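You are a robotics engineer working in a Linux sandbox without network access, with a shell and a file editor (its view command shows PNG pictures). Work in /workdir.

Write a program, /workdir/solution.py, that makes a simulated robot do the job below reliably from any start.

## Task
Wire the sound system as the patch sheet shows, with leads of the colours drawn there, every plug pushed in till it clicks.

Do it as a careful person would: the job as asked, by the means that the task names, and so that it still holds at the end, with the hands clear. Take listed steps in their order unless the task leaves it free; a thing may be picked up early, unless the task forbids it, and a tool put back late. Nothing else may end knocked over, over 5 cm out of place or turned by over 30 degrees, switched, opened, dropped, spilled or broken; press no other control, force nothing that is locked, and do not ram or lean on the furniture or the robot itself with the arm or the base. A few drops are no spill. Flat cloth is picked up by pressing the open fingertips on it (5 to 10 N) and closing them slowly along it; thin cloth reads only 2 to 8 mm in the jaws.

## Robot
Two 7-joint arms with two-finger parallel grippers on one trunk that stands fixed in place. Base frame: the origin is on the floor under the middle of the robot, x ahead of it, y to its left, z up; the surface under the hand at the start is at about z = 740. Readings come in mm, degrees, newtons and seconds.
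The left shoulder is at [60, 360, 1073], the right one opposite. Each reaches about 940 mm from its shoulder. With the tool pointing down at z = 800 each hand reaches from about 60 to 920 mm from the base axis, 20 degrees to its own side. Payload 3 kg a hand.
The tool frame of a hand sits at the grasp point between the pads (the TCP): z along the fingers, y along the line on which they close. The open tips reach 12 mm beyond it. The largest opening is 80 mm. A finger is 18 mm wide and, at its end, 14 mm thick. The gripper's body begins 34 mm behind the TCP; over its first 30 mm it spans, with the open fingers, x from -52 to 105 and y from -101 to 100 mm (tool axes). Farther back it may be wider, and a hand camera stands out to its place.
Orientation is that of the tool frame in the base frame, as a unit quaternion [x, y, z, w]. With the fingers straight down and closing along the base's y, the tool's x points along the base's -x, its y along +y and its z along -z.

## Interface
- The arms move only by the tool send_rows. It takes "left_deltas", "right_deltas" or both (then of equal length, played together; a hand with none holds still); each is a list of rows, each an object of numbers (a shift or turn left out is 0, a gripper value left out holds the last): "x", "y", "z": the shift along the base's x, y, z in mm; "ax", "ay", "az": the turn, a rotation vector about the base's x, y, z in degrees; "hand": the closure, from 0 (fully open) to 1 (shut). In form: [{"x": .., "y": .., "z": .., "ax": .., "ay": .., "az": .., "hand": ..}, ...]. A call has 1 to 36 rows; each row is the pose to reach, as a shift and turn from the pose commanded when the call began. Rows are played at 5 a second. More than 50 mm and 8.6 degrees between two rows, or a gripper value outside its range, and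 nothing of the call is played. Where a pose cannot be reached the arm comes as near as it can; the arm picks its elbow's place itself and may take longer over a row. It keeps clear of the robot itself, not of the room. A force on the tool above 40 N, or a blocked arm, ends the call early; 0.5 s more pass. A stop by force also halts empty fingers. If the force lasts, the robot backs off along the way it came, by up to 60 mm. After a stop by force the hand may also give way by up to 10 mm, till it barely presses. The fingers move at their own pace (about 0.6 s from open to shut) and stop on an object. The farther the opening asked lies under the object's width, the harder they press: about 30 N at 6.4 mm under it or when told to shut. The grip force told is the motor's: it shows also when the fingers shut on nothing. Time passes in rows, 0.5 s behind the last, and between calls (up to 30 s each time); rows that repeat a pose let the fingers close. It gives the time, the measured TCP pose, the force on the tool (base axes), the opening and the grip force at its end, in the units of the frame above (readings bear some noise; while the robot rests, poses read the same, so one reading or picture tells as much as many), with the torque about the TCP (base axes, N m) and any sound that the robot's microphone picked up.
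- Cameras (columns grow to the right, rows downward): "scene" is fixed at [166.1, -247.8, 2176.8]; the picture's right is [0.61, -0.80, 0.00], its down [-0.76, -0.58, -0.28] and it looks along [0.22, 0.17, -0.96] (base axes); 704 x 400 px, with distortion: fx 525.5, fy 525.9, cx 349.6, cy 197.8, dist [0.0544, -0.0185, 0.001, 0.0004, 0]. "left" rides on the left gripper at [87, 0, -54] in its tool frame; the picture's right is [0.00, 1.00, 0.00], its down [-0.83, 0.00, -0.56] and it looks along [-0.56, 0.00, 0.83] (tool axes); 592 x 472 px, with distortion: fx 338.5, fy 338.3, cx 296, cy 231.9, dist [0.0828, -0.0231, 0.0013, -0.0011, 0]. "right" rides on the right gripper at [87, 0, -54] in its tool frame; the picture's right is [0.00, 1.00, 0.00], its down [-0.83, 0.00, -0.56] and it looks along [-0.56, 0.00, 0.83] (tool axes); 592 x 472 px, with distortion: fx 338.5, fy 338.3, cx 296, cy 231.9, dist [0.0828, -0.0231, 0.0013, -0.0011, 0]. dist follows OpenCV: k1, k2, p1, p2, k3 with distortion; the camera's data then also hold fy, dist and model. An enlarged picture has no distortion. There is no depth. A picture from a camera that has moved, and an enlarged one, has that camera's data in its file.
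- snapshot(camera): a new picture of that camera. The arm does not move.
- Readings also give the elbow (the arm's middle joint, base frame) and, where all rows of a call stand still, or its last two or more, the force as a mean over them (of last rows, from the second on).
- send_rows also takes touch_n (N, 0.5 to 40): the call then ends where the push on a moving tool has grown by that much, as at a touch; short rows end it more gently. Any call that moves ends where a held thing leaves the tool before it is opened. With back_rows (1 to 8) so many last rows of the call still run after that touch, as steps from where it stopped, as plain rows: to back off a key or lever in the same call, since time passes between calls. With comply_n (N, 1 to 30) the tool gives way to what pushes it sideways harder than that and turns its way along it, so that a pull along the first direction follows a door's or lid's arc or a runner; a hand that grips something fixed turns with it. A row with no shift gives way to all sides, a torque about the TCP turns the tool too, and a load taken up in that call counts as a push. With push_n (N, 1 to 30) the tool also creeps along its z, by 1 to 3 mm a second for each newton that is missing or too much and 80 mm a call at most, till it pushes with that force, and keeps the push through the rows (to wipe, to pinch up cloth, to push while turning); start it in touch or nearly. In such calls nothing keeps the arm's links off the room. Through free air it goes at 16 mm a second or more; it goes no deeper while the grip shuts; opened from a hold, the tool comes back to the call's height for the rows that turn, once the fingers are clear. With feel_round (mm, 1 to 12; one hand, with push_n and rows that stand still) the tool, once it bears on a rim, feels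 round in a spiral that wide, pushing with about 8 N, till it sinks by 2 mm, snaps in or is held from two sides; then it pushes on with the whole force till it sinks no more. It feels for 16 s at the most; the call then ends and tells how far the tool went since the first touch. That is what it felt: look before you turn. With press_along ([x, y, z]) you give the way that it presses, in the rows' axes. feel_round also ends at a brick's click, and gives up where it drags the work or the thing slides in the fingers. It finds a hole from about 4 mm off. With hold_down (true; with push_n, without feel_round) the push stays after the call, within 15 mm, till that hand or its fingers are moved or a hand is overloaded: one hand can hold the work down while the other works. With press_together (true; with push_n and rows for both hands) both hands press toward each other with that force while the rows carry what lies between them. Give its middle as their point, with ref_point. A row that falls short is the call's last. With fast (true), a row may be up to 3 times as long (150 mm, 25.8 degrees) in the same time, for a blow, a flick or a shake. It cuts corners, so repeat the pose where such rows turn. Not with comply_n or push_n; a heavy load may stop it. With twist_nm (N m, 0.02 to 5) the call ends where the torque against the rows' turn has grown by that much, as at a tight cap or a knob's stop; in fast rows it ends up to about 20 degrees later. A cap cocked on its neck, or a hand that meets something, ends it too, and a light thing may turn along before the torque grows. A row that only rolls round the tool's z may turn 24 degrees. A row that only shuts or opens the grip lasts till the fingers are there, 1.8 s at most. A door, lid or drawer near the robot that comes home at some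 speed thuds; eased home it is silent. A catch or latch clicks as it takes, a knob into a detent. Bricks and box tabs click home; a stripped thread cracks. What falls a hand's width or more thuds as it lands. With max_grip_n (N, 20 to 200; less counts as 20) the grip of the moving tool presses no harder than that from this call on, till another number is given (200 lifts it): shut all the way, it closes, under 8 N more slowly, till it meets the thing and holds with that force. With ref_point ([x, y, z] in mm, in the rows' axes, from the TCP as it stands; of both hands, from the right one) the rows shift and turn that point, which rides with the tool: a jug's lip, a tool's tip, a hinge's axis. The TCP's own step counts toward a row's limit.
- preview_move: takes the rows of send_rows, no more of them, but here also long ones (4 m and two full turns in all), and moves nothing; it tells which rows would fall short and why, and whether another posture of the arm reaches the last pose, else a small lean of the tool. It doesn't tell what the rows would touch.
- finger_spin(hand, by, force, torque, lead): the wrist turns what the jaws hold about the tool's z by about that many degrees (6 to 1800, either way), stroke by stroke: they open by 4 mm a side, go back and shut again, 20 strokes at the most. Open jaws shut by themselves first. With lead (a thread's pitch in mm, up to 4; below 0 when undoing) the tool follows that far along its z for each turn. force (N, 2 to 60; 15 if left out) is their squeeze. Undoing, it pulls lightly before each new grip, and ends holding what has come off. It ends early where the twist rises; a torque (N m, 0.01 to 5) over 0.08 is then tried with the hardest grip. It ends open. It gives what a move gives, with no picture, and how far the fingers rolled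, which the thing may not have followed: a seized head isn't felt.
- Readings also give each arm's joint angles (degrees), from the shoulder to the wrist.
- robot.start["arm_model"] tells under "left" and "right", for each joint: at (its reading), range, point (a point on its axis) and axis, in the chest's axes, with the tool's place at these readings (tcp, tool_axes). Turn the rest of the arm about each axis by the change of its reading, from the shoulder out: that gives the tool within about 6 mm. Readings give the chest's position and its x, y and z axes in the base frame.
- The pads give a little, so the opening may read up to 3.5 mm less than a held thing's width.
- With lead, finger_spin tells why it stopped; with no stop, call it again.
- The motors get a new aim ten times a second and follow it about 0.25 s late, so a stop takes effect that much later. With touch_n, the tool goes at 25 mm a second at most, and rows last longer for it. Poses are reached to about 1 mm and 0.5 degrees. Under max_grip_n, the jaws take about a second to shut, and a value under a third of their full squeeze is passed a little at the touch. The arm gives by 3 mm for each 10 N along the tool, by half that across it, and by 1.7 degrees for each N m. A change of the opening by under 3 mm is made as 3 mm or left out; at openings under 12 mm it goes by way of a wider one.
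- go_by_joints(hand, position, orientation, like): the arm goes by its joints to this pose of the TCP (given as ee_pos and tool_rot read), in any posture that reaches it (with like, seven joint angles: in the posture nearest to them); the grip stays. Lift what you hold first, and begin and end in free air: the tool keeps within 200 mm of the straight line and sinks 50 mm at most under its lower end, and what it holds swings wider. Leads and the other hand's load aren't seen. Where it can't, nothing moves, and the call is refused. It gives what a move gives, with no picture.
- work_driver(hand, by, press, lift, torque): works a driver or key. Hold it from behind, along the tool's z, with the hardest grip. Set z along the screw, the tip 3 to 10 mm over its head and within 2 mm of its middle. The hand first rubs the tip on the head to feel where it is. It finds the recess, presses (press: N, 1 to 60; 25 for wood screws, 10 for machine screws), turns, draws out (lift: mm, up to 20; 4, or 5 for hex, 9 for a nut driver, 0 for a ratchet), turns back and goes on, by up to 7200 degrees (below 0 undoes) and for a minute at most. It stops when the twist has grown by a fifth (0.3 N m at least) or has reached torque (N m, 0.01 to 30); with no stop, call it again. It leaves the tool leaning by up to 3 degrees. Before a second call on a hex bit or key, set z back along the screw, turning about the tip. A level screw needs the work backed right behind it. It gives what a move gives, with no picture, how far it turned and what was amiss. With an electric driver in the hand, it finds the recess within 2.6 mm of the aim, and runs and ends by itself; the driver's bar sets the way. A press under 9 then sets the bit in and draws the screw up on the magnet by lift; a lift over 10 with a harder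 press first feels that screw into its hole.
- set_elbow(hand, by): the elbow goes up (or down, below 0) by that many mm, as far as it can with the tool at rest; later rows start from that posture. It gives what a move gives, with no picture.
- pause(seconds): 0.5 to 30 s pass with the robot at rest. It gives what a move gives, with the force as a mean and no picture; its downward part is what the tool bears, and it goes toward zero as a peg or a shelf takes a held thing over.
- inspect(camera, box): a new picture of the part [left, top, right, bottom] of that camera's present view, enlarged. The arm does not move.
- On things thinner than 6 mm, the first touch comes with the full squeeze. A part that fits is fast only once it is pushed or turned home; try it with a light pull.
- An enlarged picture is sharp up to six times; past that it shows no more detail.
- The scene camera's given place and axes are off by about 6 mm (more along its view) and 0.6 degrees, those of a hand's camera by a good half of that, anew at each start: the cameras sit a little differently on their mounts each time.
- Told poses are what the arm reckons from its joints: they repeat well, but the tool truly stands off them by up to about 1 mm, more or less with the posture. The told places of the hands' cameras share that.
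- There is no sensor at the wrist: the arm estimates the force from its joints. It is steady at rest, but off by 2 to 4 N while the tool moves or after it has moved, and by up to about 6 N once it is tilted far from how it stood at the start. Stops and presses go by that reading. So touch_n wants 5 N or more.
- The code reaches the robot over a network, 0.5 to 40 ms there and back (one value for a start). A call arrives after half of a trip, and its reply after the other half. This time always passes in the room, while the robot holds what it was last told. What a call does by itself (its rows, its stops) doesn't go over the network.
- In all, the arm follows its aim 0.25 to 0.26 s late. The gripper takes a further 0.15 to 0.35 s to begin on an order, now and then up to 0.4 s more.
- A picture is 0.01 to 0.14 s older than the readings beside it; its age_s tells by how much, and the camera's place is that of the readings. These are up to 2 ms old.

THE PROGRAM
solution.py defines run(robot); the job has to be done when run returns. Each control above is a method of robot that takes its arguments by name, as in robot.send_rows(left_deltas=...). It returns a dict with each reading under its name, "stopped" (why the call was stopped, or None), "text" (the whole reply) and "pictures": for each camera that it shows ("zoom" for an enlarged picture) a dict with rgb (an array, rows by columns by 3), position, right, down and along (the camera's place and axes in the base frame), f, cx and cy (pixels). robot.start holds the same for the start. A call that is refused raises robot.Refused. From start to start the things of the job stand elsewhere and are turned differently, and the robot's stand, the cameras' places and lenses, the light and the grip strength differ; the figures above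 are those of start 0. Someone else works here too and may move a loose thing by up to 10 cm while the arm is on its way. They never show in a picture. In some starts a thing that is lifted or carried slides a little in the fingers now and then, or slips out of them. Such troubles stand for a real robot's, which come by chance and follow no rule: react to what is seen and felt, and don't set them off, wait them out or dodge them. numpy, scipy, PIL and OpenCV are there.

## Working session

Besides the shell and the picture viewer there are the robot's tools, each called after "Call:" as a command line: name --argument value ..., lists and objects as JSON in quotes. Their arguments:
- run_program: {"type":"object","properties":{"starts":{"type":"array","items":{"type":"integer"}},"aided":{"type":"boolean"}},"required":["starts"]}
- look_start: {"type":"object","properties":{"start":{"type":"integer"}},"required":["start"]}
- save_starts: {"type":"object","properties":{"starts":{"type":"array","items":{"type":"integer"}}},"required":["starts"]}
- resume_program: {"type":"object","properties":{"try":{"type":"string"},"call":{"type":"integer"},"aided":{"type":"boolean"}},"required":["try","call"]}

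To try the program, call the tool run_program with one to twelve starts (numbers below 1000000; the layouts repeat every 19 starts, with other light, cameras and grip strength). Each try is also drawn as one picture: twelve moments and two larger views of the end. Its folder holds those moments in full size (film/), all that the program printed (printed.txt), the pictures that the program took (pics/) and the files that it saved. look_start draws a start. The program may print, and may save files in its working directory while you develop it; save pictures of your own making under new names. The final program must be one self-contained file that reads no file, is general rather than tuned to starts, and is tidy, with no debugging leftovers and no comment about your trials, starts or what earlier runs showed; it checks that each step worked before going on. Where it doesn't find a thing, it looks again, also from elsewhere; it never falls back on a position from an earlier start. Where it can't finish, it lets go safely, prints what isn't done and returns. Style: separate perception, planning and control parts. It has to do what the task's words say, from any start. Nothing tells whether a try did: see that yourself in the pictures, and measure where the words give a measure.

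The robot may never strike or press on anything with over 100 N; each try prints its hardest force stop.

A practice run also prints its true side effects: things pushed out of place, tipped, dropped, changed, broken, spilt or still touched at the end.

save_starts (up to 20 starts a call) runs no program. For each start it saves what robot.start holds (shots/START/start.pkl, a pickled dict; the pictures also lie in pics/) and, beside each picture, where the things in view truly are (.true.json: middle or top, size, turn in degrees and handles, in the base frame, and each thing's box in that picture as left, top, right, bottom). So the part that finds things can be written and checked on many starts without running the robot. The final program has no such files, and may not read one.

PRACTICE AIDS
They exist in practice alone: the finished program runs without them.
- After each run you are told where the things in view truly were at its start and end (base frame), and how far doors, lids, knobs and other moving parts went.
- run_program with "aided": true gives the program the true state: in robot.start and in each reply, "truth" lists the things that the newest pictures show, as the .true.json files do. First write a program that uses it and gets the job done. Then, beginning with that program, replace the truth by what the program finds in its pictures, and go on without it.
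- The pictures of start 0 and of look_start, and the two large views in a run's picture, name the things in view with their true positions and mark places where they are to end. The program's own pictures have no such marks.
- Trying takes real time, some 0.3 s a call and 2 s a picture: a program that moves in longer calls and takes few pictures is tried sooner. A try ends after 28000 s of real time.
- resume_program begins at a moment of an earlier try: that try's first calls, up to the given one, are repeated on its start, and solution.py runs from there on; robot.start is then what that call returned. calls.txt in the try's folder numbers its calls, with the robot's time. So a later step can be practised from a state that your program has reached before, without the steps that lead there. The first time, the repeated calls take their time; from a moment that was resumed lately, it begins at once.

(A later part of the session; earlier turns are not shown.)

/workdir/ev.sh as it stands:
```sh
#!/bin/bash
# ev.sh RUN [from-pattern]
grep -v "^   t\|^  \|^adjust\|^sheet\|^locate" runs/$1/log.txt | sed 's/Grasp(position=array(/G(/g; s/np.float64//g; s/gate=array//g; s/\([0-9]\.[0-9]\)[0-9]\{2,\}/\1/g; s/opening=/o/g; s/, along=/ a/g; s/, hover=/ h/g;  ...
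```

View /workdir/runs/026_start129/film.png

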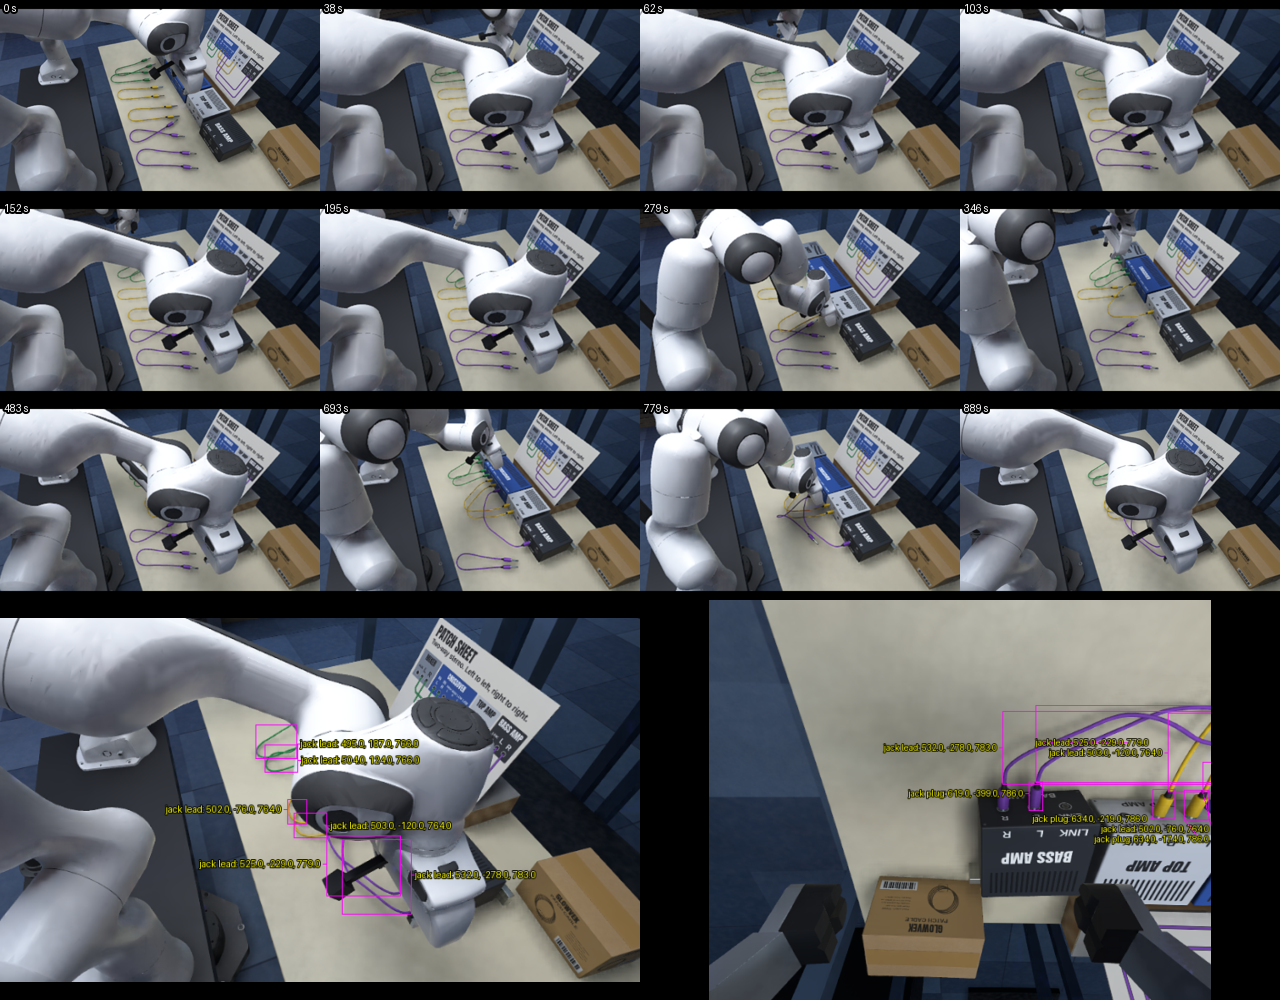

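Call:
run_program --starts '[139,140,141,142,143,144,145,146,148,154,155,163]'

```text
start 139: the program ran to its end; ended at 907 s after 410 calls; force stops 0; side effects: none; picture: runs/027_start139/film.png
truly, at the start (base frame, mm): jack lead middle [284.0, 192.0, 743.0]; jack plug middle [424.0, 217.0, 748.0], turned -94.0 degrees; jack plug middle [420.0, 149.0, 748.0], turned -94.0 degrees; jack lead middle [393.0, 94.0, 743.0]; jack plug middle [529.0, 135.0, 748.0], turned -84.0 degrees; jack plug middle [533.0, 74.0, 748.0], turned -85.0 degrees; jack lead middle [365.0, 30.0, 745.0]; jack plug middle [511.0, 7.0, 748.0], turned -105.0 degrees; jack plug middle [477.0, -44.0, 748.0], turned -108.0 degrees; jack lead middle [329.0, -99.0, 743.0]; jack plug middle [472.0, -101.0, 748.0], turned -105.0 degrees; jack plug middle [454.0, -167.0, 748.0], turned -105.0 degrees; jack lead middle [332.0, -258.0, 743.0]; jack plug middle [474.0, -242.0, 748.0], turned -98.0 degrees; jack plug middle [464.0, -310.0, 748.0], turned -98.0 degrees; jack lead middle [363.0, -379.0, 743.0]
truly, at the end (base frame, mm): jack lead middle [449.0, 146.0, 766.0]; jack plug middle [584.0, 212.0, 787.0], turned -90.0 degrees; jack plug middle [584.0, 83.0, 786.0], turned -90.0 degrees; jack lead middle [451.0, 204.0, 763.0]; jack plug middle [584.0, 257.0, 786.0], turned -90.0 degrees; jack plug middle [584.0, 128.0, 786.0], turned -90.0 degrees; jack lead middle [458.0, -103.0, 764.0]; jack plug middle [584.0, -7.0, 786.0], turned -90.0 degrees; jack plug middle [584.0, -219.0, 786.0], turned -90.0 degrees; jack lead middle [458.0, -80.0, 764.0]; jack plug middle [584.0, 38.0, 786.0], turned -90.0 degrees; jack plug middle [584.0, -175.0, 786.0],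 turned -90.0 degrees; jack lead middle [484.0, -221.0, 774.0]; jack plug middle [584.0, -53.0, 786.0], turned -90.0 degrees; jack plug middle [583.0, -390.0, 787.0], turned -91.0 degrees; jack lead middle [484.0, -266.0, 772.0]
All leads are wired.
SUMMARY {'STEP': 15, 'SCAN': 23, 'FETCH': 3, 'MISSED': 0, 'PUSH': 12, 'snap': 12, 'RESEAT': 0, 'SNAG': 0, 'TRACK': 1, 'pop': 0, 'thud': 0} real 1557

start 140: the program ran to its end; ended at 780 s after 348 calls; force stops 0; side effects: none; picture: runs/027_start140/film.png
truly, at the start (base frame, mm): jack lead middle [327.0, 319.0, 743.0]; jack plug middle [469.0, 306.0, 748.0], turned -109.0 degrees; jack plug middle [447.0, 242.0, 748.0], turned -109.0 degrees; jack lead middle [348.0, 88.0, 745.0]; jack plug middle [467.0, 170.0, 748.0], turned -66.0 degrees; jack plug middle [484.0, 113.0, 748.0], turned -66.0 degrees; jack lead middle [375.0, 18.0, 745.0]; jack plug middle [514.0, 52.0, 748.0], turned -86.0 degrees; jack plug middle [513.0, -4.0, 748.0], turned -88.0 degrees; jack lead middle [377.0, -118.0, 743.0]; jack plug middle [517.0, -91.0, 748.0], turned -93.0 degrees; jack plug middle [514.0, -159.0, 748.0], turned -93.0 degrees; jack lead middle [304.0, -318.0, 743.0]; jack plug middle [418.0, -232.0, 748.0], turned -67.0 degrees; jack plug middle [445.0, -294.0, 748.0], turned -67.0 degrees; jack lead middle [339.0, -418.0, 743.0]
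truly, at the end (base frame, mm): jack lead middle [449.0, 190.0, 764.0]; jack plug middle [584.0, 250.0, 786.0], turned -90.0 degrees; jack plug middle [584.0, 128.0, 786.0], turned -90.0 degrees; jack lead middle [449.0, 139.0, 764.0]; jack plug middle [584.0, 205.0, 786.0], turned -90.0 degrees; jack plug middle [584.0, 83.0, 786.0], turned -90.0 degrees; jack lead middle [457.0, -107.0, 764.0]; jack plug middle [584.0, -7.0, 786.0], turned -90.0 degrees; jack plug middle [584.0, -219.0, 786.0], turned -90.0 degrees; jack lead middle [460.0, -80.0, 764.0]; jack plug middle [584.0, 38.0, 786.0], turned -90.0 degrees; jack plug middle [584.0, -174.0, 786.0], turned -90.0 degrees; jack lead middle [509.0, -221.0, 785.0]; jack plug middle [583.0, -390.0, 786.0], turned -91.0 degrees; jack plug middle [584.0, -53.0, 786.0], turned -89.0 degrees; jack lead middle [485.0, -266.0, 773.0]
All leads are wired.
SUMMARY {'STEP': 13, 'SCAN': 13, 'FETCH': 0, 'MISSED': 1, 'PUSH': 12, 'snap': 12, 'RESEAT': 0, 'SNAG': 0, 'TRACK': 0, 'pop': 0, 'thud': 0} real 1544

start 141: the program ran to its end; ended at 723 s after 332 calls; force stops 0; side effects: none; picture: runs/027_start141/film.png
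truly, at the start (base frame, mm): jack lead middle [319.0, 367.0, 743.0]; jack plug middle [452.0, 315.0, 748.0], turned -125.0 degrees; jack plug middle [412.0, 259.0, 748.0], turned -125.0 degrees; jack lead middle [356.0, 156.0, 743.0]; jack plug middle [494.0, 189.0, 748.0], turned -90.0 degrees; jack plug middle [494.0, 121.0, 748.0], turned -90.0 degrees; jack lead middle [381.0, 43.0, 743.0]; jack plug middle [522.0, 64.0, 748.0], turned -95.0 degrees; jack plug middle [516.0, -4.0, 748.0], turned -95.0 degrees; jack lead middle [376.0, -80.0, 743.0]; jack plug middle [518.0, -72.0, 748.0], turned -101.0 degrees; jack plug middle [505.0, -139.0, 748.0], turned -101.0 degrees; jack lead middle [336.0, -179.0, 743.0]; jack plug middle [476.0, -202.0, 748.0], turned -113.0 degrees; jack plug middle [450.0, -264.0, 748.0], turned -113.0 degrees; jack lead middle [344.0, -405.0, 743.0]
truly, at the end (base frame, mm): jack lead middle [450.0, 244.0, 765.0]; jack plug middle [584.0, 315.0, 786.0], turned -89.0 degrees; jack plug middle [584.0, 178.0, 786.0], turned -90.0 degrees; jack lead middle [450.0, 201.0, 764.0]; jack plug middle [584.0, 271.0, 786.0], turned -90.0 degrees; jack plug middle [584.0, 133.0, 786.0], turned -90.0 degrees; jack lead middle [457.0, -52.0, 765.0]; jack plug middle [584.0, 43.0, 786.0], turned -90.0 degrees; jack plug middle [584.0, -170.0, 786.0], turned -90.0 degrees; jack lead middle [458.0, -30.0, 765.0]; jack plug middle [584.0, 87.0, 786.0], turned -90.0 degrees; jack plug middle [584.0, -125.0, 786.0], turned -90.0 degrees; jack lead middle [484.0, -171.0, 774.0]; jack plug middle [584.0, -3.0, 786.0], turned -90.0 degrees; jack plug middle [584.0, -340.0, 787.0], turned -90.0 degrees; jack lead middle [485.0, -217.0, 772.0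]
All leads are wired.
SUMMARY {'STEP': 12, 'SCAN': 12, 'FETCH': 0, 'MISSED': 0, 'PUSH': 12, 'snap': 12, 'RESEAT': 0, 'SNAG': 0, 'TRACK': 2, 'pop': 0, 'thud': 0} real 1419

start 142: the program ran to its end; ended at 878 s after 396 calls; force stops 0; side effects: none; picture: runs/027_start142/film.png
truly, at the start (base frame, mm): jack lead middle [483.0, 349.0, 743.0]; jack plug middle [621.0, 384.0, 748.0], turned -89.0 degrees; jack plug middle [622.0, 316.0, 748.0], turned -89.0 degrees; jack lead middle [478.0, 151.0, 743.0]; jack plug middle [604.0, 216.0, 748.0], turned -77.0 degrees; jack plug middle [621.0, 149.0, 748.0], turned -78.0 degrees; jack lead middle [458.0, 95.0, 746.0]; jack plug middle [605.0, 90.0, 748.0], turned -99.0 degrees; jack plug middle [578.0, 31.0, 748.0], turned -103.0 degrees; jack lead middle [462.0, -29.0, 743.0]; jack plug middle [604.0, -37.0, 748.0], turned -107.0 degrees; jack plug middle [584.0, -102.0, 748.0], turned -107.0 degrees; jack lead middle [455.0, -268.0, 745.0]; jack plug middle [593.0, -212.0, 748.0], turned -79.0 degrees; jack plug middle [589.0, -278.0, 748.0], turned -79.0 degrees; jack lead middle [441.0, -348.0, 745.0]
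truly, at the end (base frame, mm): jack lead middle [549.0, 242.0, 765.0]; jack plug middle [684.0, 308.0, 786.0], turned -90.0 degrees; jack plug middle [684.0, 178.0, 786.0], turned -90.0 degrees; jack lead middle [549.0, 197.0, 764.0]; jack plug middle [684.0, 263.0, 786.0], turned -90.0 degrees; jack plug middle [684.0, 133.0, 786.0], turned -90.0 degrees; jack lead middle [557.0, -29.0, 765.0]; jack plug middle [684.0, 88.0, 786.0], turned -90.0 degrees; jack plug middle [684.0, -124.0, 786.0], turned -90.0 degrees; jack lead middle [558.0, -52.0, 764.0]; jack plug middle [684.0, 43.0, 786.0], turned -90.0 degrees; jack plug middle [684.0, -169.0, 786.0], turned -91.0 degrees; jack lead middle [585.0, -176.0, 777.0]; jack plug middle [684.0, -3.0, 786.0], turned -89.0 degrees; jack plug middle [684.0, -340.0, 786.0], turned -90.0 degrees; jack lead middle [585.0, -212.0, 773.0]
All leads are wired.
SUMMARY {'STEP': 15, 'SCAN': 19, 'FETCH': 3, 'MISSED': 0, 'PUSH': 12, 'snap': 12, 'RESEAT': 0, 'SNAG': 0, 'TRACK': 1, 'pop': 0, 'thud': 0} real 1515

start 143: the program ran to its end; ended at 860 s after 388 calls; force stops 0; side effects: none; picture: runs/027_start143/film.png
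truly, at the start (base frame, mm): jack lead middle [292.0, 435.0, 743.0]; jack plug middle [424.0, 490.0, 748.0], turned -81.0 degrees; jack plug middle [434.0, 423.0, 748.0], turned -81.0 degrees; jack lead middle [344.0, 298.0, 743.0]; jack plug middle [478.0, 350.0, 748.0], turned -82.0 degrees; jack plug middle [484.0, 287.0, 748.0], turned -81.0 degrees; jack lead middle [364.0, 210.0, 743.0]; jack plug middle [502.0, 240.0, 748.0], turned -91.0 degrees; jack plug middle [503.0, 176.0, 748.0], turned -92.0 degrees; jack lead middle [355.0, 104.0, 743.0]; jack plug middle [495.0, 76.0, 748.0], turned -115.0 degrees; jack plug middle [466.0, 14.0, 748.0], turned -115.0 degrees; jack lead middle [359.0, -69.0, 745.0]; jack plug middle [506.0, -49.0, 748.0], turned -95.0 degrees; jack plug middle [488.0, -114.0, 748.0], turned -94.0 degrees; jack lead middle [320.0, -147.0, 745.0]
truly, at the end (base frame, mm): jack lead middle [450.0, 358.0, 766.0]; jack plug middle [583.0, 416.0, 786.0], turned -89.0 degrees; jack plug middle [584.0, 283.0, 786.0], turned -90.0 degrees; jack lead middle [451.0, 376.0, 764.0]; jack plug middle [582.0, 461.0, 786.0], turned -88.0 degrees; jack plug middle [584.0, 327.0, 786.0], turned -90.0 degrees; jack lead middle [457.0, 98.0, 765.0]; jack plug middle [584.0, 192.0, 786.0], turned -90.0 degrees; jack plug middle [583.0, -19.0, 786.0], turned -91.0 degrees; jack lead middle [458.0, 120.0, 764.0]; jack plug middle [584.0, 237.0, 786.0], turned -90.0 degrees; jack plug middle [584.0, 26.0, 786.0], turned -91.0 degrees; jack lead middle [485.0, -25.0, 774.0]; jack plug middle [584.0, 147.0, 786.0], turned -89.0 degrees; jack plug middle [583.0, -191.0, 786.0], turned -90.0 degrees; jack lead middle [487.0, -61.0, 772.0]
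All leads are wired.
SUMMARY {'STEP': 14, 'SCAN': 18, 'FETCH': 1, 'MISSED': 0, 'PUSH': 13, 'snap': 12, 'RESEAT': 0, 'SNAG': 0, 'TRACK': 1, 'pop': 0, 'thud': 0} real 1565

start 144: the program ran to its end; ended at 798 s after 357 calls; force stops 0; side effects: none; picture: runs/027_start144/film.png
truly, at the start (base frame, mm): jack lead middle [495.0, 441.0, 743.0]; jack plug middle [627.0, 387.0, 748.0], turned -126.0 degrees; jack plug middle [588.0, 332.0, 748.0], turned -126.0 degrees; jack lead middle [442.0, 204.0, 743.0]; jack plug middle [578.0, 247.0, 748.0], turned -86.0 degrees; jack plug middle [582.0, 179.0, 748.0], turned -86.0 degrees; jack lead middle [489.0, 108.0, 743.0]; jack plug middle [632.0, 108.0, 748.0], turned -104.0 degrees; jack plug middle [615.0, 42.0, 748.0], turned -104.0 degrees; jack lead middle [489.0, -88.0, 743.0]; jack plug middle [614.0, -19.0, 748.0], turned -75.0 degrees; jack plug middle [632.0, -85.0, 748.0], turned -75.0 degrees; jack lead middle [454.0, -328.0, 743.0]; jack plug middle [544.0, -217.0, 748.0], turned -53.0 degrees; jack plug middle [585.0, -271.0, 748.0], turned -53.0 degrees; jack lead middle [486.0, -451.0, 743.0]
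truly, at the end (base frame, mm): jack lead middle [549.0, 238.0, 766.0]; jack plug middle [684.0, 300.0, 787.0], turned -90.0 degrees; jack plug middle [684.0, 178.0, 786.0], turned -90.0 degrees; jack lead middle [549.0, 197.0, 764.0]; jack plug middle [684.0, 255.0, 786.0], turned -90.0 degrees; jack plug middle [684.0, 133.0, 786.0], turned -90.0 degrees; jack lead middle [558.0, -52.0, 765.0]; jack plug middle [684.0, 43.0, 786.0], turned -90.0 degrees; jack plug middle [684.0, -169.0, 786.0], turned -91.0 degrees; jack lead middle [559.0, -31.0, 763.0]; jack plug middle [684.0, 88.0, 786.0], turned -90.0 degrees; jack plug middle [684.0, -124.0, 786.0], turned -90.0 degrees; jack lead middle [587.0, -175.0, 774.0]; jack plug middle [684.0, -2.0, 786.0], turned -89.0 degrees; jack plug middle [682.0, -348.0, 786.0], turned -90.0 degrees; jack lead middle [586.0, -219.0, 775.0]
All leads are wired.
SUMMARY {'STEP': 13, 'SCAN': 13, 'FETCH': 1, 'MISSED': 0, 'PUSH': 12, 'snap': 12, 'RESEAT': 0, 'SNAG': 0, 'TRACK': 0, 'pop': 0, 'thud': 0} real 1429

start 145: the program ran to its end; ended at 831 s after 384 calls; force stops 0; side effects: none; picture: runs/027_start145/film.png
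truly, at the start (base frame, mm): jack lead middle [383.0, 409.0, 743.0]; jack plug middle [525.0, 407.0, 748.0], turned -105.0 degrees; jack plug middle [508.0, 341.0, 748.0], turned -105.0 degrees; jack lead middle [337.0, 174.0, 743.0]; jack plug middle [478.0, 195.0, 748.0], turned -95.0 degrees; jack plug middle [472.0, 128.0, 748.0], turned -95.0 degrees; jack lead middle [348.0, 40.0, 743.0]; jack plug middle [487.0, 68.0, 748.0], turned -93.0 degrees; jack plug middle [484.0, 0.0, 748.0], turned -93.0 degrees; jack lead middle [346.0, -139.0, 743.0]; jack plug middle [474.0, -77.0, 748.0], turned -78.0 degrees; jack plug middle [488.0, -144.0, 748.0], turned -78.0 degrees; jack lead middle [363.0, -307.0, 743.0]; jack plug middle [466.0, -208.0, 748.0], turned -59.0 degrees; jack plug middle [500.0, -268.0, 748.0], turned -60.0 degrees; jack lead middle [308.0, -384.0, 745.0]
truly, at the end (base frame, mm): jack lead middle [451.0, 232.0, 766.0]; jack plug middle [584.0, 300.0, 786.0], turned -90.0 degrees; jack plug middle [584.0, 178.0, 786.0], turned -90.0 degrees; jack lead middle [449.0, 193.0, 764.0]; jack plug middle [584.0, 255.0, 786.0], turned -90.0 degrees; jack plug middle [584.0, 133.0, 786.0], turned -90.0 degrees; jack lead middle [457.0, -18.0, 763.0]; jack plug middle [584.0, 88.0, 786.0], turned -90.0 degrees; jack plug middle [584.0, -125.0, 787.0], turned -90.0 degrees; jack lead middle [457.0, -64.0, 764.0]; jack plug middle [584.0, 43.0, 786.0], turned -90.0 degrees; jack plug middle [584.0, -170.0, 786.0], turned -90.0 degrees; jack lead middle [484.0, -170.0, 773.0]; jack plug middle [584.0, -2.0, 786.0], turned -90.0 degrees; jack plug middle [584.0, -340.0, 786.0], turned -90.0 degrees; jack lead middle [488.0, -218.0, 783.0]
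All leads are wired.
SUMMARY {'STEP': 14, 'SCAN': 14, 'FETCH': 2, 'MISSED': 0, 'PUSH': 12, 'snap': 12, 'RESEAT': 0, 'SNAG': 0, 'TRACK': 4, 'pop': 0, 'thud': 0} real 1420

start 146: the program ran to its end; ended at 831 s after 378 calls; force stops 0; side effects: none; picture: runs/027_start146/film.png
truly, at the start (base frame, mm): jack lead middle [477.0, 344.0, 743.0]; jack plug middle [617.0, 371.0, 748.0], turned -93.0 degrees; jack plug middle [613.0, 303.0, 748.0], turned -93.0 degrees; jack lead middle [440.0, 168.0, 743.0]; jack plug middle [571.0, 224.0, 748.0], turned -81.0 degrees; jack plug middle [582.0, 157.0, 748.0], turned -81.0 degrees; jack lead middle [444.0, -29.0, 745.0]; jack plug middle [548.0, 69.0, 748.0], turned -60.0 degrees; jack plug middle [582.0, 8.0, 748.0], turned -62.0 degrees; jack lead middle [427.0, -23.0, 746.0]; jack plug middle [571.0, -69.0, 748.0], turned -119.0 degrees; jack plug middle [520.0, -120.0, 748.0], turned -121.0 degrees; jack lead middle [455.0, -232.0, 743.0]; jack plug middle [586.0, -179.0, 748.0], turned -82.0 degrees; jack plug middle [598.0, -246.0, 748.0], turned -82.0 degrees; jack lead middle [359.0, -248.0, 744.0]
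truly, at the end (base frame, mm): jack lead middle [549.0, 237.0, 765.0]; jack plug middle [684.0, 300.0, 786.0], turned -90.0 degrees; jack plug middle [684.0, 177.0, 786.0], turned -90.0 degrees; jack lead middle [549.0, 192.0, 764.0]; jack plug middle [684.0, 255.0, 786.0], turned -90.0 degrees; jack plug middle [684.0, 132.0, 786.0], turned -90.0 degrees; jack lead middle [562.0, -43.0, 764.0]; jack plug middle [684.0, 42.0, 786.0], turned -90.0 degrees; jack plug middle [684.0, -169.0, 786.0], turned -91.0 degrees; jack lead middle [558.0, -27.0, 764.0]; jack plug middle [684.0, 87.0, 786.0], turned -89.0 degrees; jack plug middle [684.0, -124.0, 786.0], turned -90.0 degrees; jack lead middle [586.0, -221.0, 773.0]; jack plug middle [684.0, -48.0, 786.0], turned -90.0 degrees; jack plug middle [678.0, -394.0, 786.0], turned -87.0 degrees; jack lead middle [584.0, -176.0, 775.0]
All leads are wired.
SUMMARY {'STEP': 15, 'SCAN': 14, 'FETCH': 2, 'MISSED': 0, 'PUSH': 12, 'snap': 12, 'RESEAT': 0, 'SNAG': 0, 'TRACK': 0, 'pop': 0, 'thud': 0} real 1569

start 148: the program ran to its end; ended at 1050 s after 469 calls; force stops 0; side effects: none; picture: runs/027_start148/film.png
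truly, at the start (base frame, mm): jack lead middle [433.0, 254.0, 745.0]; jack plug middle [565.0, 307.0, 748.0], turned -80.0 degrees; jack plug middle [574.0, 239.0, 748.0], turned -81.0 degrees; jack lead middle [393.0, 187.0, 745.0]; jack plug middle [534.0, 184.0, 748.0], turned -106.0 degrees; jack plug middle [519.0, 115.0, 748.0], turned -106.0 degrees; jack lead middle [399.0, 43.0, 743.0]; jack plug middle [541.0, 37.0, 748.0], turned -106.0 degrees; jack plug middle [522.0, -28.0, 748.0], turned -106.0 degrees; jack lead middle [418.0, -119.0, 743.0]; jack plug middle [560.0, -123.0, 748.0], turned -105.0 degrees; jack plug middle [542.0, -188.0, 748.0], turned -105.0 degrees; jack lead middle [393.0, -238.0, 746.0]; jack plug middle [523.0, -226.0, 750.0], turned 103.0 degrees; jack plug middle [517.0, -297.0, 748.0], turned 60.0 degrees; jack lead middle [390.0, -364.0, 743.0]
truly, at the end (base frame, mm): jack lead middle [491.0, 191.0, 766.0]; jack plug middle [634.0, 250.0, 786.0], turned -90.0 degrees; jack plug middle [614.0, 116.0, 786.0], turned -86.0 degrees; jack lead middle [498.0, 127.0, 765.0]; jack plug middle [634.0, 205.0, 786.0], turned -89.0 degrees; jack plug middle [618.0, 71.0, 786.0], turned -85.0 degrees; jack lead middle [498.0, -80.0, 766.0]; jack plug middle [621.0, 26.0, 786.0], turned -85.0 degrees; jack plug middle [634.0, -175.0, 786.0], turned -90.0 degrees; jack lead middle [500.0, -125.0, 764.0]; jack plug middle [625.0, -19.0, 786.0], turned -85.0 degrees; jack plug middle [634.0, -220.0, 786.0], turned -90.0 degrees; jack lead middle [566.0, -270.0, 785.0]; jack plug middle [614.0, -452.0, 786.0], turned 117.0 degrees; jack plug middle [628.0, -64.0, 786.0], turned 95.0 degrees; jack lead middle [570.0, -314.0, 785.0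]
All leads are wired.
SUMMARY {'STEP': 17, 'SCAN': 21, 'FETCH': 3, 'MISSED': 1, 'PUSH': 13, 'snap': 12, 'RESEAT': 0, 'SNAG': 0, 'TRACK': 5, 'pop': 0, 'thud': 1} real 1940

start 154: the program ran to its end; ended at 716 s after 331 calls; force stops 0; side effects: none; picture: runs/027_start154/film.png
truly, at the start (base frame, mm): jack lead middle [429.0, 434.0, 745.0]; jack plug middle [572.0, 467.0, 748.0], turned -89.0 degrees; jack plug middle [562.0, 404.0, 748.0], turned -87.0 degrees; jack lead middle [472.0, 353.0, 745.0]; jack plug middle [611.0, 357.0, 748.0], turned -104.0 degrees; jack plug middle [603.0, 289.0, 748.0], turned -101.0 degrees; jack lead middle [467.0, 227.0, 743.0]; jack plug middle [608.0, 204.0, 748.0], turned -113.0 degrees; jack plug middle [581.0, 141.0, 748.0], turned -113.0 degrees; jack lead middle [471.0, 58.0, 743.0]; jack plug middle [610.0, 29.0, 748.0], turned -116.0 degrees; jack plug middle [581.0, -33.0, 748.0], turned -116.0 degrees; jack lead middle [422.0, -118.0, 743.0]; jack plug middle [561.0, -82.0, 748.0], turned -89.0 degrees; jack plug middle [561.0, -150.0, 748.0], turned -89.0 degrees; jack lead middle [438.0, -303.0, 743.0]
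truly, at the end (base frame, mm): jack lead middle [548.0, 335.0, 768.0]; jack plug middle [684.0, 278.0, 786.0], turned -90.0 degrees; jack lead middle [559.0, 274.0, 767.0]; jack plug middle [684.0, 233.0, 786.0], turned -90.0 degrees; jack lead middle [557.0, 45.0, 764.0]; jack plug middle [684.0, 143.0, 786.0], turned -90.0 degrees; jack plug middle [684.0, -69.0, 786.0], turned -90.0 degrees; jack lead middle [559.0, 70.0, 764.0]; jack plug middle [684.0, 188.0, 786.0], turned -90.0 degrees; jack plug middle [684.0, -24.0, 786.0], turned -90.0 degrees; jack lead middle [584.0, -71.0, 772.0]; jack plug middle [684.0, 98.0, 786.0], turned -90.0 degrees; jack plug middle [684.0, -240.0, 786.0], turned -90.0 degrees; jack lead middle [584.0, -117.0, 773.0]; jack plug middle [684.0, 53.0, 786.0], turned -90.0 degrees; jack plug middle [684.0, -285.0, 786.0], turned -90.0 degrees
All leads are wired.
SUMMARY {'STEP': 12, 'SCAN': 12, 'FETCH': 0, 'MISSED': 0, 'PUSH': 12, 'snap': 12, 'RESEAT': 0, 'SNAG': 0, 'TRACK': 0, 'pop': 0, 'thud': 0} real 1379

start 155: the program ran to its end; ended at 981 s after 425 calls; force stops 0; side effects: none; picture: runs/027_start155/film.png
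truly, at the start (base frame, mm): jack lead middle [383.0, 365.0, 743.0]; jack plug middle [522.0, 392.0, 748.0], turned -93.0 degrees; jack plug middle [519.0, 324.0, 748.0], turned -93.0 degrees; jack lead middle [351.0, 130.0, 744.0]; jack plug middle [455.0, 226.0, 748.0], turned -61.0 degrees; jack plug middle [489.0, 167.0, 748.0], turned -61.0 degrees; jack lead middle [336.0, 86.0, 744.0]; jack plug middle [476.0, 117.0, 748.0], turned -87.0 degrees; jack plug middle [472.0, 49.0, 748.0], turned -92.0 degrees; jack lead middle [303.0, -105.0, 743.0]; jack plug middle [422.0, -27.0, 748.0], turned -70.0 degrees; jack plug middle [445.0, -91.0, 748.0], turned -70.0 degrees; jack lead middle [385.0, -191.0, 743.0]; jack plug middle [524.0, -161.0, 748.0], turned -92.0 degrees; jack plug middle [522.0, -229.0, 748.0], turned -92.0 degrees; jack lead middle [373.0, -309.0, 743.0]
truly, at the end (base frame, mm): jack lead middle [449.0, 240.0, 765.0]; jack plug middle [584.0, 300.0, 786.0], turned -90.0 degrees; jack plug middle [584.0, 178.0, 786.0], turned -90.0 degrees; jack lead middle [449.0, 188.0, 764.0]; jack plug middle [584.0, 255.0, 786.0], turned -90.0 degrees; jack plug middle [584.0, 133.0, 786.0], turned -90.0 degrees; jack lead middle [457.0, -61.0, 761.0]; jack plug middle [584.0, 43.0, 786.0], turned -90.0 degrees; jack plug middle [584.0, -169.0, 786.0], turned -90.0 degrees; jack lead middle [518.0, -58.0, 768.0]; jack plug middle [584.0, -124.0, 786.0], turned -90.0 degrees; jack plug middle [584.0, 87.0, 786.0], turned -90.0 degrees; jack lead middle [498.0, -170.0, 785.0]; jack plug middle [565.0, -340.0, 786.0], turned -92.0 degrees; jack plug middle [584.0, -3.0, 787.0], turned -89.0 degrees; jack lead middle [475.0, -213.0, 775.0]
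All leads are wired.
SUMMARY {'STEP': 17, 'SCAN': 21, 'FETCH': 5, 'MISSED': 0, 'PUSH': 12, 'snap': 12, 'RESEAT': 0, 'SNAG': 0, 'TRACK': 0, 'pop': 0, 'thud': 0} real 1777

start 163: the program ran to its end; ended at 765 s after 353 calls; force stops 0; side effects: none; picture: runs/027_start163/film.png
truly, at the start (base frame, mm): jack lead middle [495.0, 441.0, 743.0]; jack plug middle [627.0, 387.0, 748.0], turned -126.0 degrees; jack plug middle [588.0, 332.0, 748.0], turned -126.0 degrees; jack lead middle [442.0, 204.0, 743.0]; jack plug middle [578.0, 247.0, 748.0], turned -86.0 degrees; jack plug middle [582.0, 179.0, 748.0], turned -86.0 degrees; jack lead middle [489.0, 108.0, 743.0]; jack plug middle [632.0, 108.0, 748.0], turned -104.0 degrees; jack plug middle [615.0, 42.0, 748.0], turned -104.0 degrees; jack lead middle [489.0, -88.0, 743.0]; jack plug middle [614.0, -19.0, 748.0], turned -75.0 degrees; jack plug middle [632.0, -85.0, 748.0], turned -75.0 degrees; jack lead middle [454.0, -328.0, 743.0]; jack plug middle [544.0, -217.0, 748.0], turned -53.0 degrees; jack plug middle [585.0, -271.0, 748.0], turned -53.0 degrees; jack lead middle [486.0, -451.0, 743.0]
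truly, at the end (base frame, mm): jack lead middle [549.0, 237.0, 765.0]; jack plug middle [684.0, 300.0, 787.0], turned -90.0 degrees; jack plug middle [684.0, 178.0, 786.0], turned -90.0 degrees; jack lead middle [549.0, 195.0, 764.0]; jack plug middle [684.0, 255.0, 786.0], turned -90.0 degrees; jack plug middle [684.0, 133.0, 786.0], turned -90.0 degrees; jack lead middle [558.0, -56.0, 764.0]; jack plug middle [684.0, 43.0, 786.0], turned -90.0 degrees; jack plug middle [684.0, -169.0, 786.0], turned -91.0 degrees; jack lead middle [558.0, -33.0, 765.0]; jack plug middle [684.0, 88.0, 786.0], turned -90.0 degrees; jack plug middle [684.0, -124.0, 786.0], turned -90.0 degrees; jack lead middle [587.0, -175.0, 774.0]; jack plug middle [684.0, -2.0, 786.0], turned -90.0 degrees; jack plug middle [682.0, -348.0, 786.0], turned -90.0 degrees; jack lead middle [586.0, -219.0, 775.0]
All leads are wired.
SUMMARY {'STEP': 13, 'SCAN': 13, 'FETCH': 1, 'MISSED': 0, 'PUSH': 12, 'snap': 12, 'RESEAT': 0, 'SNAG': 0, 'TRACK': 0, 'pop': 0, 'thud': 0} real 1358
```

```bash
cd /workdir && ./ev.sh 027_start148 210 | sed -n '/STEP 2/,$p' | cut -c1-210; grep -n "thud" runs/027_start148/log.txt | cut -c1-250; grep -n "^locate (3\|^locate (1, [45]" runs/027_start148/log.txt; grep -A6 "^adjust" runs/027_start148/log.txt | cut -c1-200; grep -A9 "^adjust" runs/027_start148/log.txt | tail -4 | cut -c1-200
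```

```text
STEP 2 (3, 1) right [ 511. -230.  746.] 13 0.42 stuck 0
CLOSE 28 []
GRASP 0 True [0.4 0.8 0. ] 0 1.71 0 G([ 509.7, -229.8,  754.5] y12.8 t12, o28 a-2 h18.0, ([ -3.19, -13.03,  -0.  ]))
PUSH (3, 1) True True [ 2.7  0.3 -1.1] [-0.    0.98 -0.25]
SCAN 30 2 [(3, 1)] [(626, -407, 2, 1.0), (493, -451, -25, 1.74), (585, -462, -28, 1.61), (505, -414, -23, 1.16)] -> [([0, 2], 4.0, 424), ([1, 3], 4.5, 416)] 20.0
STEP 2 (1, 4) right [ 585. -462.  746.] -28 0.41 stuck 0
CLOSE 31 []
GRASP inf True [-1.6  1.8  0. ] -3 1.37 None None
FETCH (G([ 400.23, -378.66,  754.  ] y90.4 t4.0, o14.0 a-229.0 h0.0, ([0., 0., 0.])), 'to', array([ 440., -399.,  757.]), 'lift', 10, 'cost', 184, 'turn', 0, array([ 584., -456.]))
UNWIND right [-60.4, -8.2, 50.5, 122.3, 1.5, 87.6, -11.9] [4.7, -5.3, -12.4, 122.3, -4.2, 87.9, -6.3] 601.2 [-0.2 -0.2  0.1]
SCAN 32 2 [(3, 1)] [(626, -397, 2, 1.0), (490, -449, -25, 1.75), (597, -495, -43, 1.7), (510, -417, -33, 1.2)] -> [([2, 0], 3.9, 432), ([3, 1], 2.9, 416)] 20.0
STEP 2 (1, 4) right [ 597. -495.  746.] -43 0.41 stuck 1
CLOSE 33 []
GRASP inf True [-2.1  1.4  0. ] 1 1.52 None None
FETCH (G([ 558.86, -464.41,  761.5 ] y-14.0 t4.0, o22.0 a-45.0 h0.0, ([0., 0., 0.])), 'to', array([ 459., -504.,  757.]), 'lift', 50, 'cost', 40, 'turn', 0, array([ 474., -517.]))
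SEATS {(3, 1): [1.2, 0.0]}
SCAN 35 2 [(3, 1)] [(626, -396, 2, 1.0), (490, -449, -24, 1.67), (509, -416, -34, 1.6)] -> [([0, -1], 25.0, 464), ([2, 1], 3.0, 416)] -10.0
SCAN 36 2 [(3, 1)] [(632, -384, 2, 1.0), (510, -416, -38, 1.75), (490, -449, -27, 1.72)] -> [([0, -1], 25.0, 68), ([1, 2], 2.9, 416)] -10.0
SCAN 37 2 [(3, 1)] [(631, -407, 2, 1.0), (512, -418, -35, 1.73), (491, -450, -23, 1.71)] -> [([0, -1], 25.0, 232), ([2, 1], 3.1, 420)] -10.0
SCAN 38 2 [(3, 1)] [(628, -367, 2, 1.0), (489, -449, -27, 1.75), (509, -415, -39, 1.7)] -> [([0, -1], 25.0, 48), ([1, 2], 30.0, 847)] -28.6
SCAN 39 2 [(3, 1)] [(628, -424, 2, 1.0), (481, -342, -14, 1.74), (512, -418, -37, 1.67), (492, -451, -26, 1.66)] -> [([0, 1], 30.0, 570), ([2, 3], 3.5, 420)] 7.9
STEP 2 (1, 4) right [ 481. -342.  746.] -14 0.61 stuck 2
CLOSE 40 []
GRASP 0 True [0.2 1.1 0. ] -1 1.71 0 G([ 479.34, -340.61,  754.5 ] y-14.7 t12, o28 a-2 h0.0, ([0., 0., 0.]))
PUSH (1, 4) False False [-34.3  -4.   -0.5] [-0.    0.98 -0.25]
SCAN 42 2 [(3, 1)] [(626, -401, 2, 1.0), (511, -417, -34, 1.73), (481, -342, -59, 1.68), (491, -450, -22, 1.54), (590, -469, 20, 1.2)] -> [([0, 2], 30.0, 589), ([1, 3], 3.0, 420)] 6.7
STEP 2 (1, 4) right [ 481. -342.  746.] -59 0.7 stuck 3
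CLOSE 43 []
GRASP 0 True [ 0.4 -0.8  0. ] -1 1.75 0 G([ 480.55, -340.71,  754.5 ] y-60.0 t12, o28 a-2 h0.0, ([0., 0., 0.]))
TRACK 1 (array([-20.16,  -4.24,   0.  ]), (-1.25))
PUSH (1, 4) True True [20.5 -6.8  0.6] [-0.08 -0.02  0.02]
TRACK 1 (array([12.3 , -6.45,  0.  ]), (4.25))
SCAN 45 2 [] [(491, -450, -24, 1.77), (511, -417, -37, 1.67), (590, -468, 19, 1.18)] -> [([0, 1], 3.0, 420)] 20.0
STEP 2 (1, 5) right [ 511. -417.  746.] -37 0.46 stuck 0
CLOSE 46 []
GRASP 0 True [-0.3 -0.1  0. ] 2 1.73 0 G([ 509.13, -415.74,  754.5 ] y-35.1 t12, o23 a-2 h18.0, ([-24.51,  17.29,   0.  ]))
PUSH (1, 5) True True [2.3 0.6 0.6] [-0.09  0.22  0.31]
SCAN 48 2 [(1, 5)] [(642, -92, 3, 1.0), (484, -397, -74, 1.78), (590, -482, 18, 1.17)] -> [([1, 0], 4.4, 444)] 15.3
STEP 2 (3, 2) right [ 484. -397.  746.] -74 0.76 stuck 0
CLOSE 49 []
GRASP 0 True [-0.5  2.5  0. ] 0 1.73 0 G([ 482.56, -392.86,  754.5 ] y-74.0 t12, o28 a-2 h0.0, ([0., 0., 0.]))
TRACK 3 (array([-33.17, -54.77,   0.  ]), (18.5))
MISSED 27.7 [ 0.1  1.3 28.3]
SCAN 50 2 [(1, 5)] [(642, -95, 3, 1.0), (483, -398, -73, 1.76)] -> [([0, 1], 4.4, 444)] 20.0
STEP 2 (3, 2) right [ 483. -398.  746.] -73 0.75 stuck 1
CLOSE 51 []
GRASP 0 True [-0.2  3.   0. ] 0 1.72 7 G([ 482.43, -392.96,  754.5 ] y-66.1 t12, o28 a-2 h0.0, ([0., 0., 0.]))
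PUSH (3, 2) True True [38.5  7.1 -0.8] [ 0.91 -0.78 -0.09]
TRACK 3 (array([28.09,  2.81,  0.  ]), (7.75))
TRACK 1 (array([-3.9 , -1.33,  0.  ]), (1.5))
SEATS {(0, 2): [1.5, -1.0], (0, 1): [0.7, -0.0], (1, 1): [1.5, 0.1], (1, 0): [1.2, 1.1], (1, 3): [1.5, -0.4], (1, 2): [1.6, -0.9], (1, 4): [1.9, -1.9], (1, 5): [1.7, -2.8], (2, 1): [0.7, 1.0], (2, 0): [-0.8, 1.
UNWIND right [-40.6, 5.5, 60.7, 119.3, 2.0, 76.6, 19.9] [10.8, 2.6, 8.0, 119.4, 6.2, 77.0, 16.4] 1047.7 [-0.4 -0.3  0.7]
All leads are wired.
SUMMARY {'STEP': 17, 'SCAN': 21, 'FETCH': 3, 'MISSED': 1, 'PUSH': 13, 'snap': 12, 'RESEAT': 0, 'SNAG': 0, 'TRACK': 5, 'pop': 0, 'thud': 1} real 1940
315:   t666.5 r n13 [ 460.2 -187.2 1069.1] e[ 0.1  0.4 -0. ] r[ 0.  -0.   0.1] F[-3.4, -0.4, 0.2] w79.9 j[12, -5, 8, 122, 9, 87, 17]  ['heard: thud']
492:SUMMARY {'STEP': 17, 'SCAN': 21, 'FETCH': 3, 'MISSED': 1, 'PUSH': 13, 'snap': 12, 'RESEAT': 0, 'SNAG': 0, 'TRACK': 5, 'pop': 0, 'thud': 1} real 1940
250:locate (3, 1) [0, 1, 2] [-0.2  0.1  0. ] 2.4
324:locate (1, 4) [4, 5] [-0.4  0.9  0. ] -0.2
361:locate (1, 4) [4, 5] [-21.2  -4.3   0. ] -1.4
366:locate (1, 4) [4, 5] [ 0.5 -0.1  0. ] -1.4
390:locate (1, 5) [5] [0.6 0.1 0. ] 2.8
421:locate (3, 2) [] [0. 0. 0.] 2.1
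428:locate (3, 2) [0, 2] [-0.5 -0.   0. ] 20.6
445:locate (3, 2) [0, 2] [-0.   0.1  0. ] 20.6
adjust
  50
  50
  0.42843450991168675
  {'left': array([ 1.43, -2.49,  9.49, -0.09,  0.08, -0.06]), 'right': array([ 5.36, -1.45,  2.11,  0.24,  0.26,  0.24])}
  Unit(middle=array([640.27, 248.89, 786.  ]), yaw=np.float64(-0.053896880193199735), count=3, pitch=np.float64(45.026127531043784))
  Unit(middle=array([640.01,  13.84, 786.  ]), yaw=np.float64(-0.027101237789089332), count=6, pitch=np.float64(45.026127531043784))
  Unit(middle=array([640.01,  13.84, 786.  ]), yaw=np.float64(-0.027101237789089332), count=6, pitch=np.float64(45.026127531043784))
  Unit(middle=array([ 639.51, -221.13,  786.  ]), yaw=np.float64(-0.03858917123556206), count=3, pitch=np.float64(45.026127531043784))
  Unit(middle=array([ 625.35, -399.6 ,  786.  ]), yaw=np.float64(2.3929408566998887), count=3, pitch=np.float64(45.026127531043784))
   t28.8 r n1 [578.7 -69.4 932. ] e[ 0.  -0.5  0.2] r[ 0.2  0.2 -0.1] F[-1.2, 0.2, -1.2] w80.1 j[26, 15, 3, 124, -6, 32, 21]  
```

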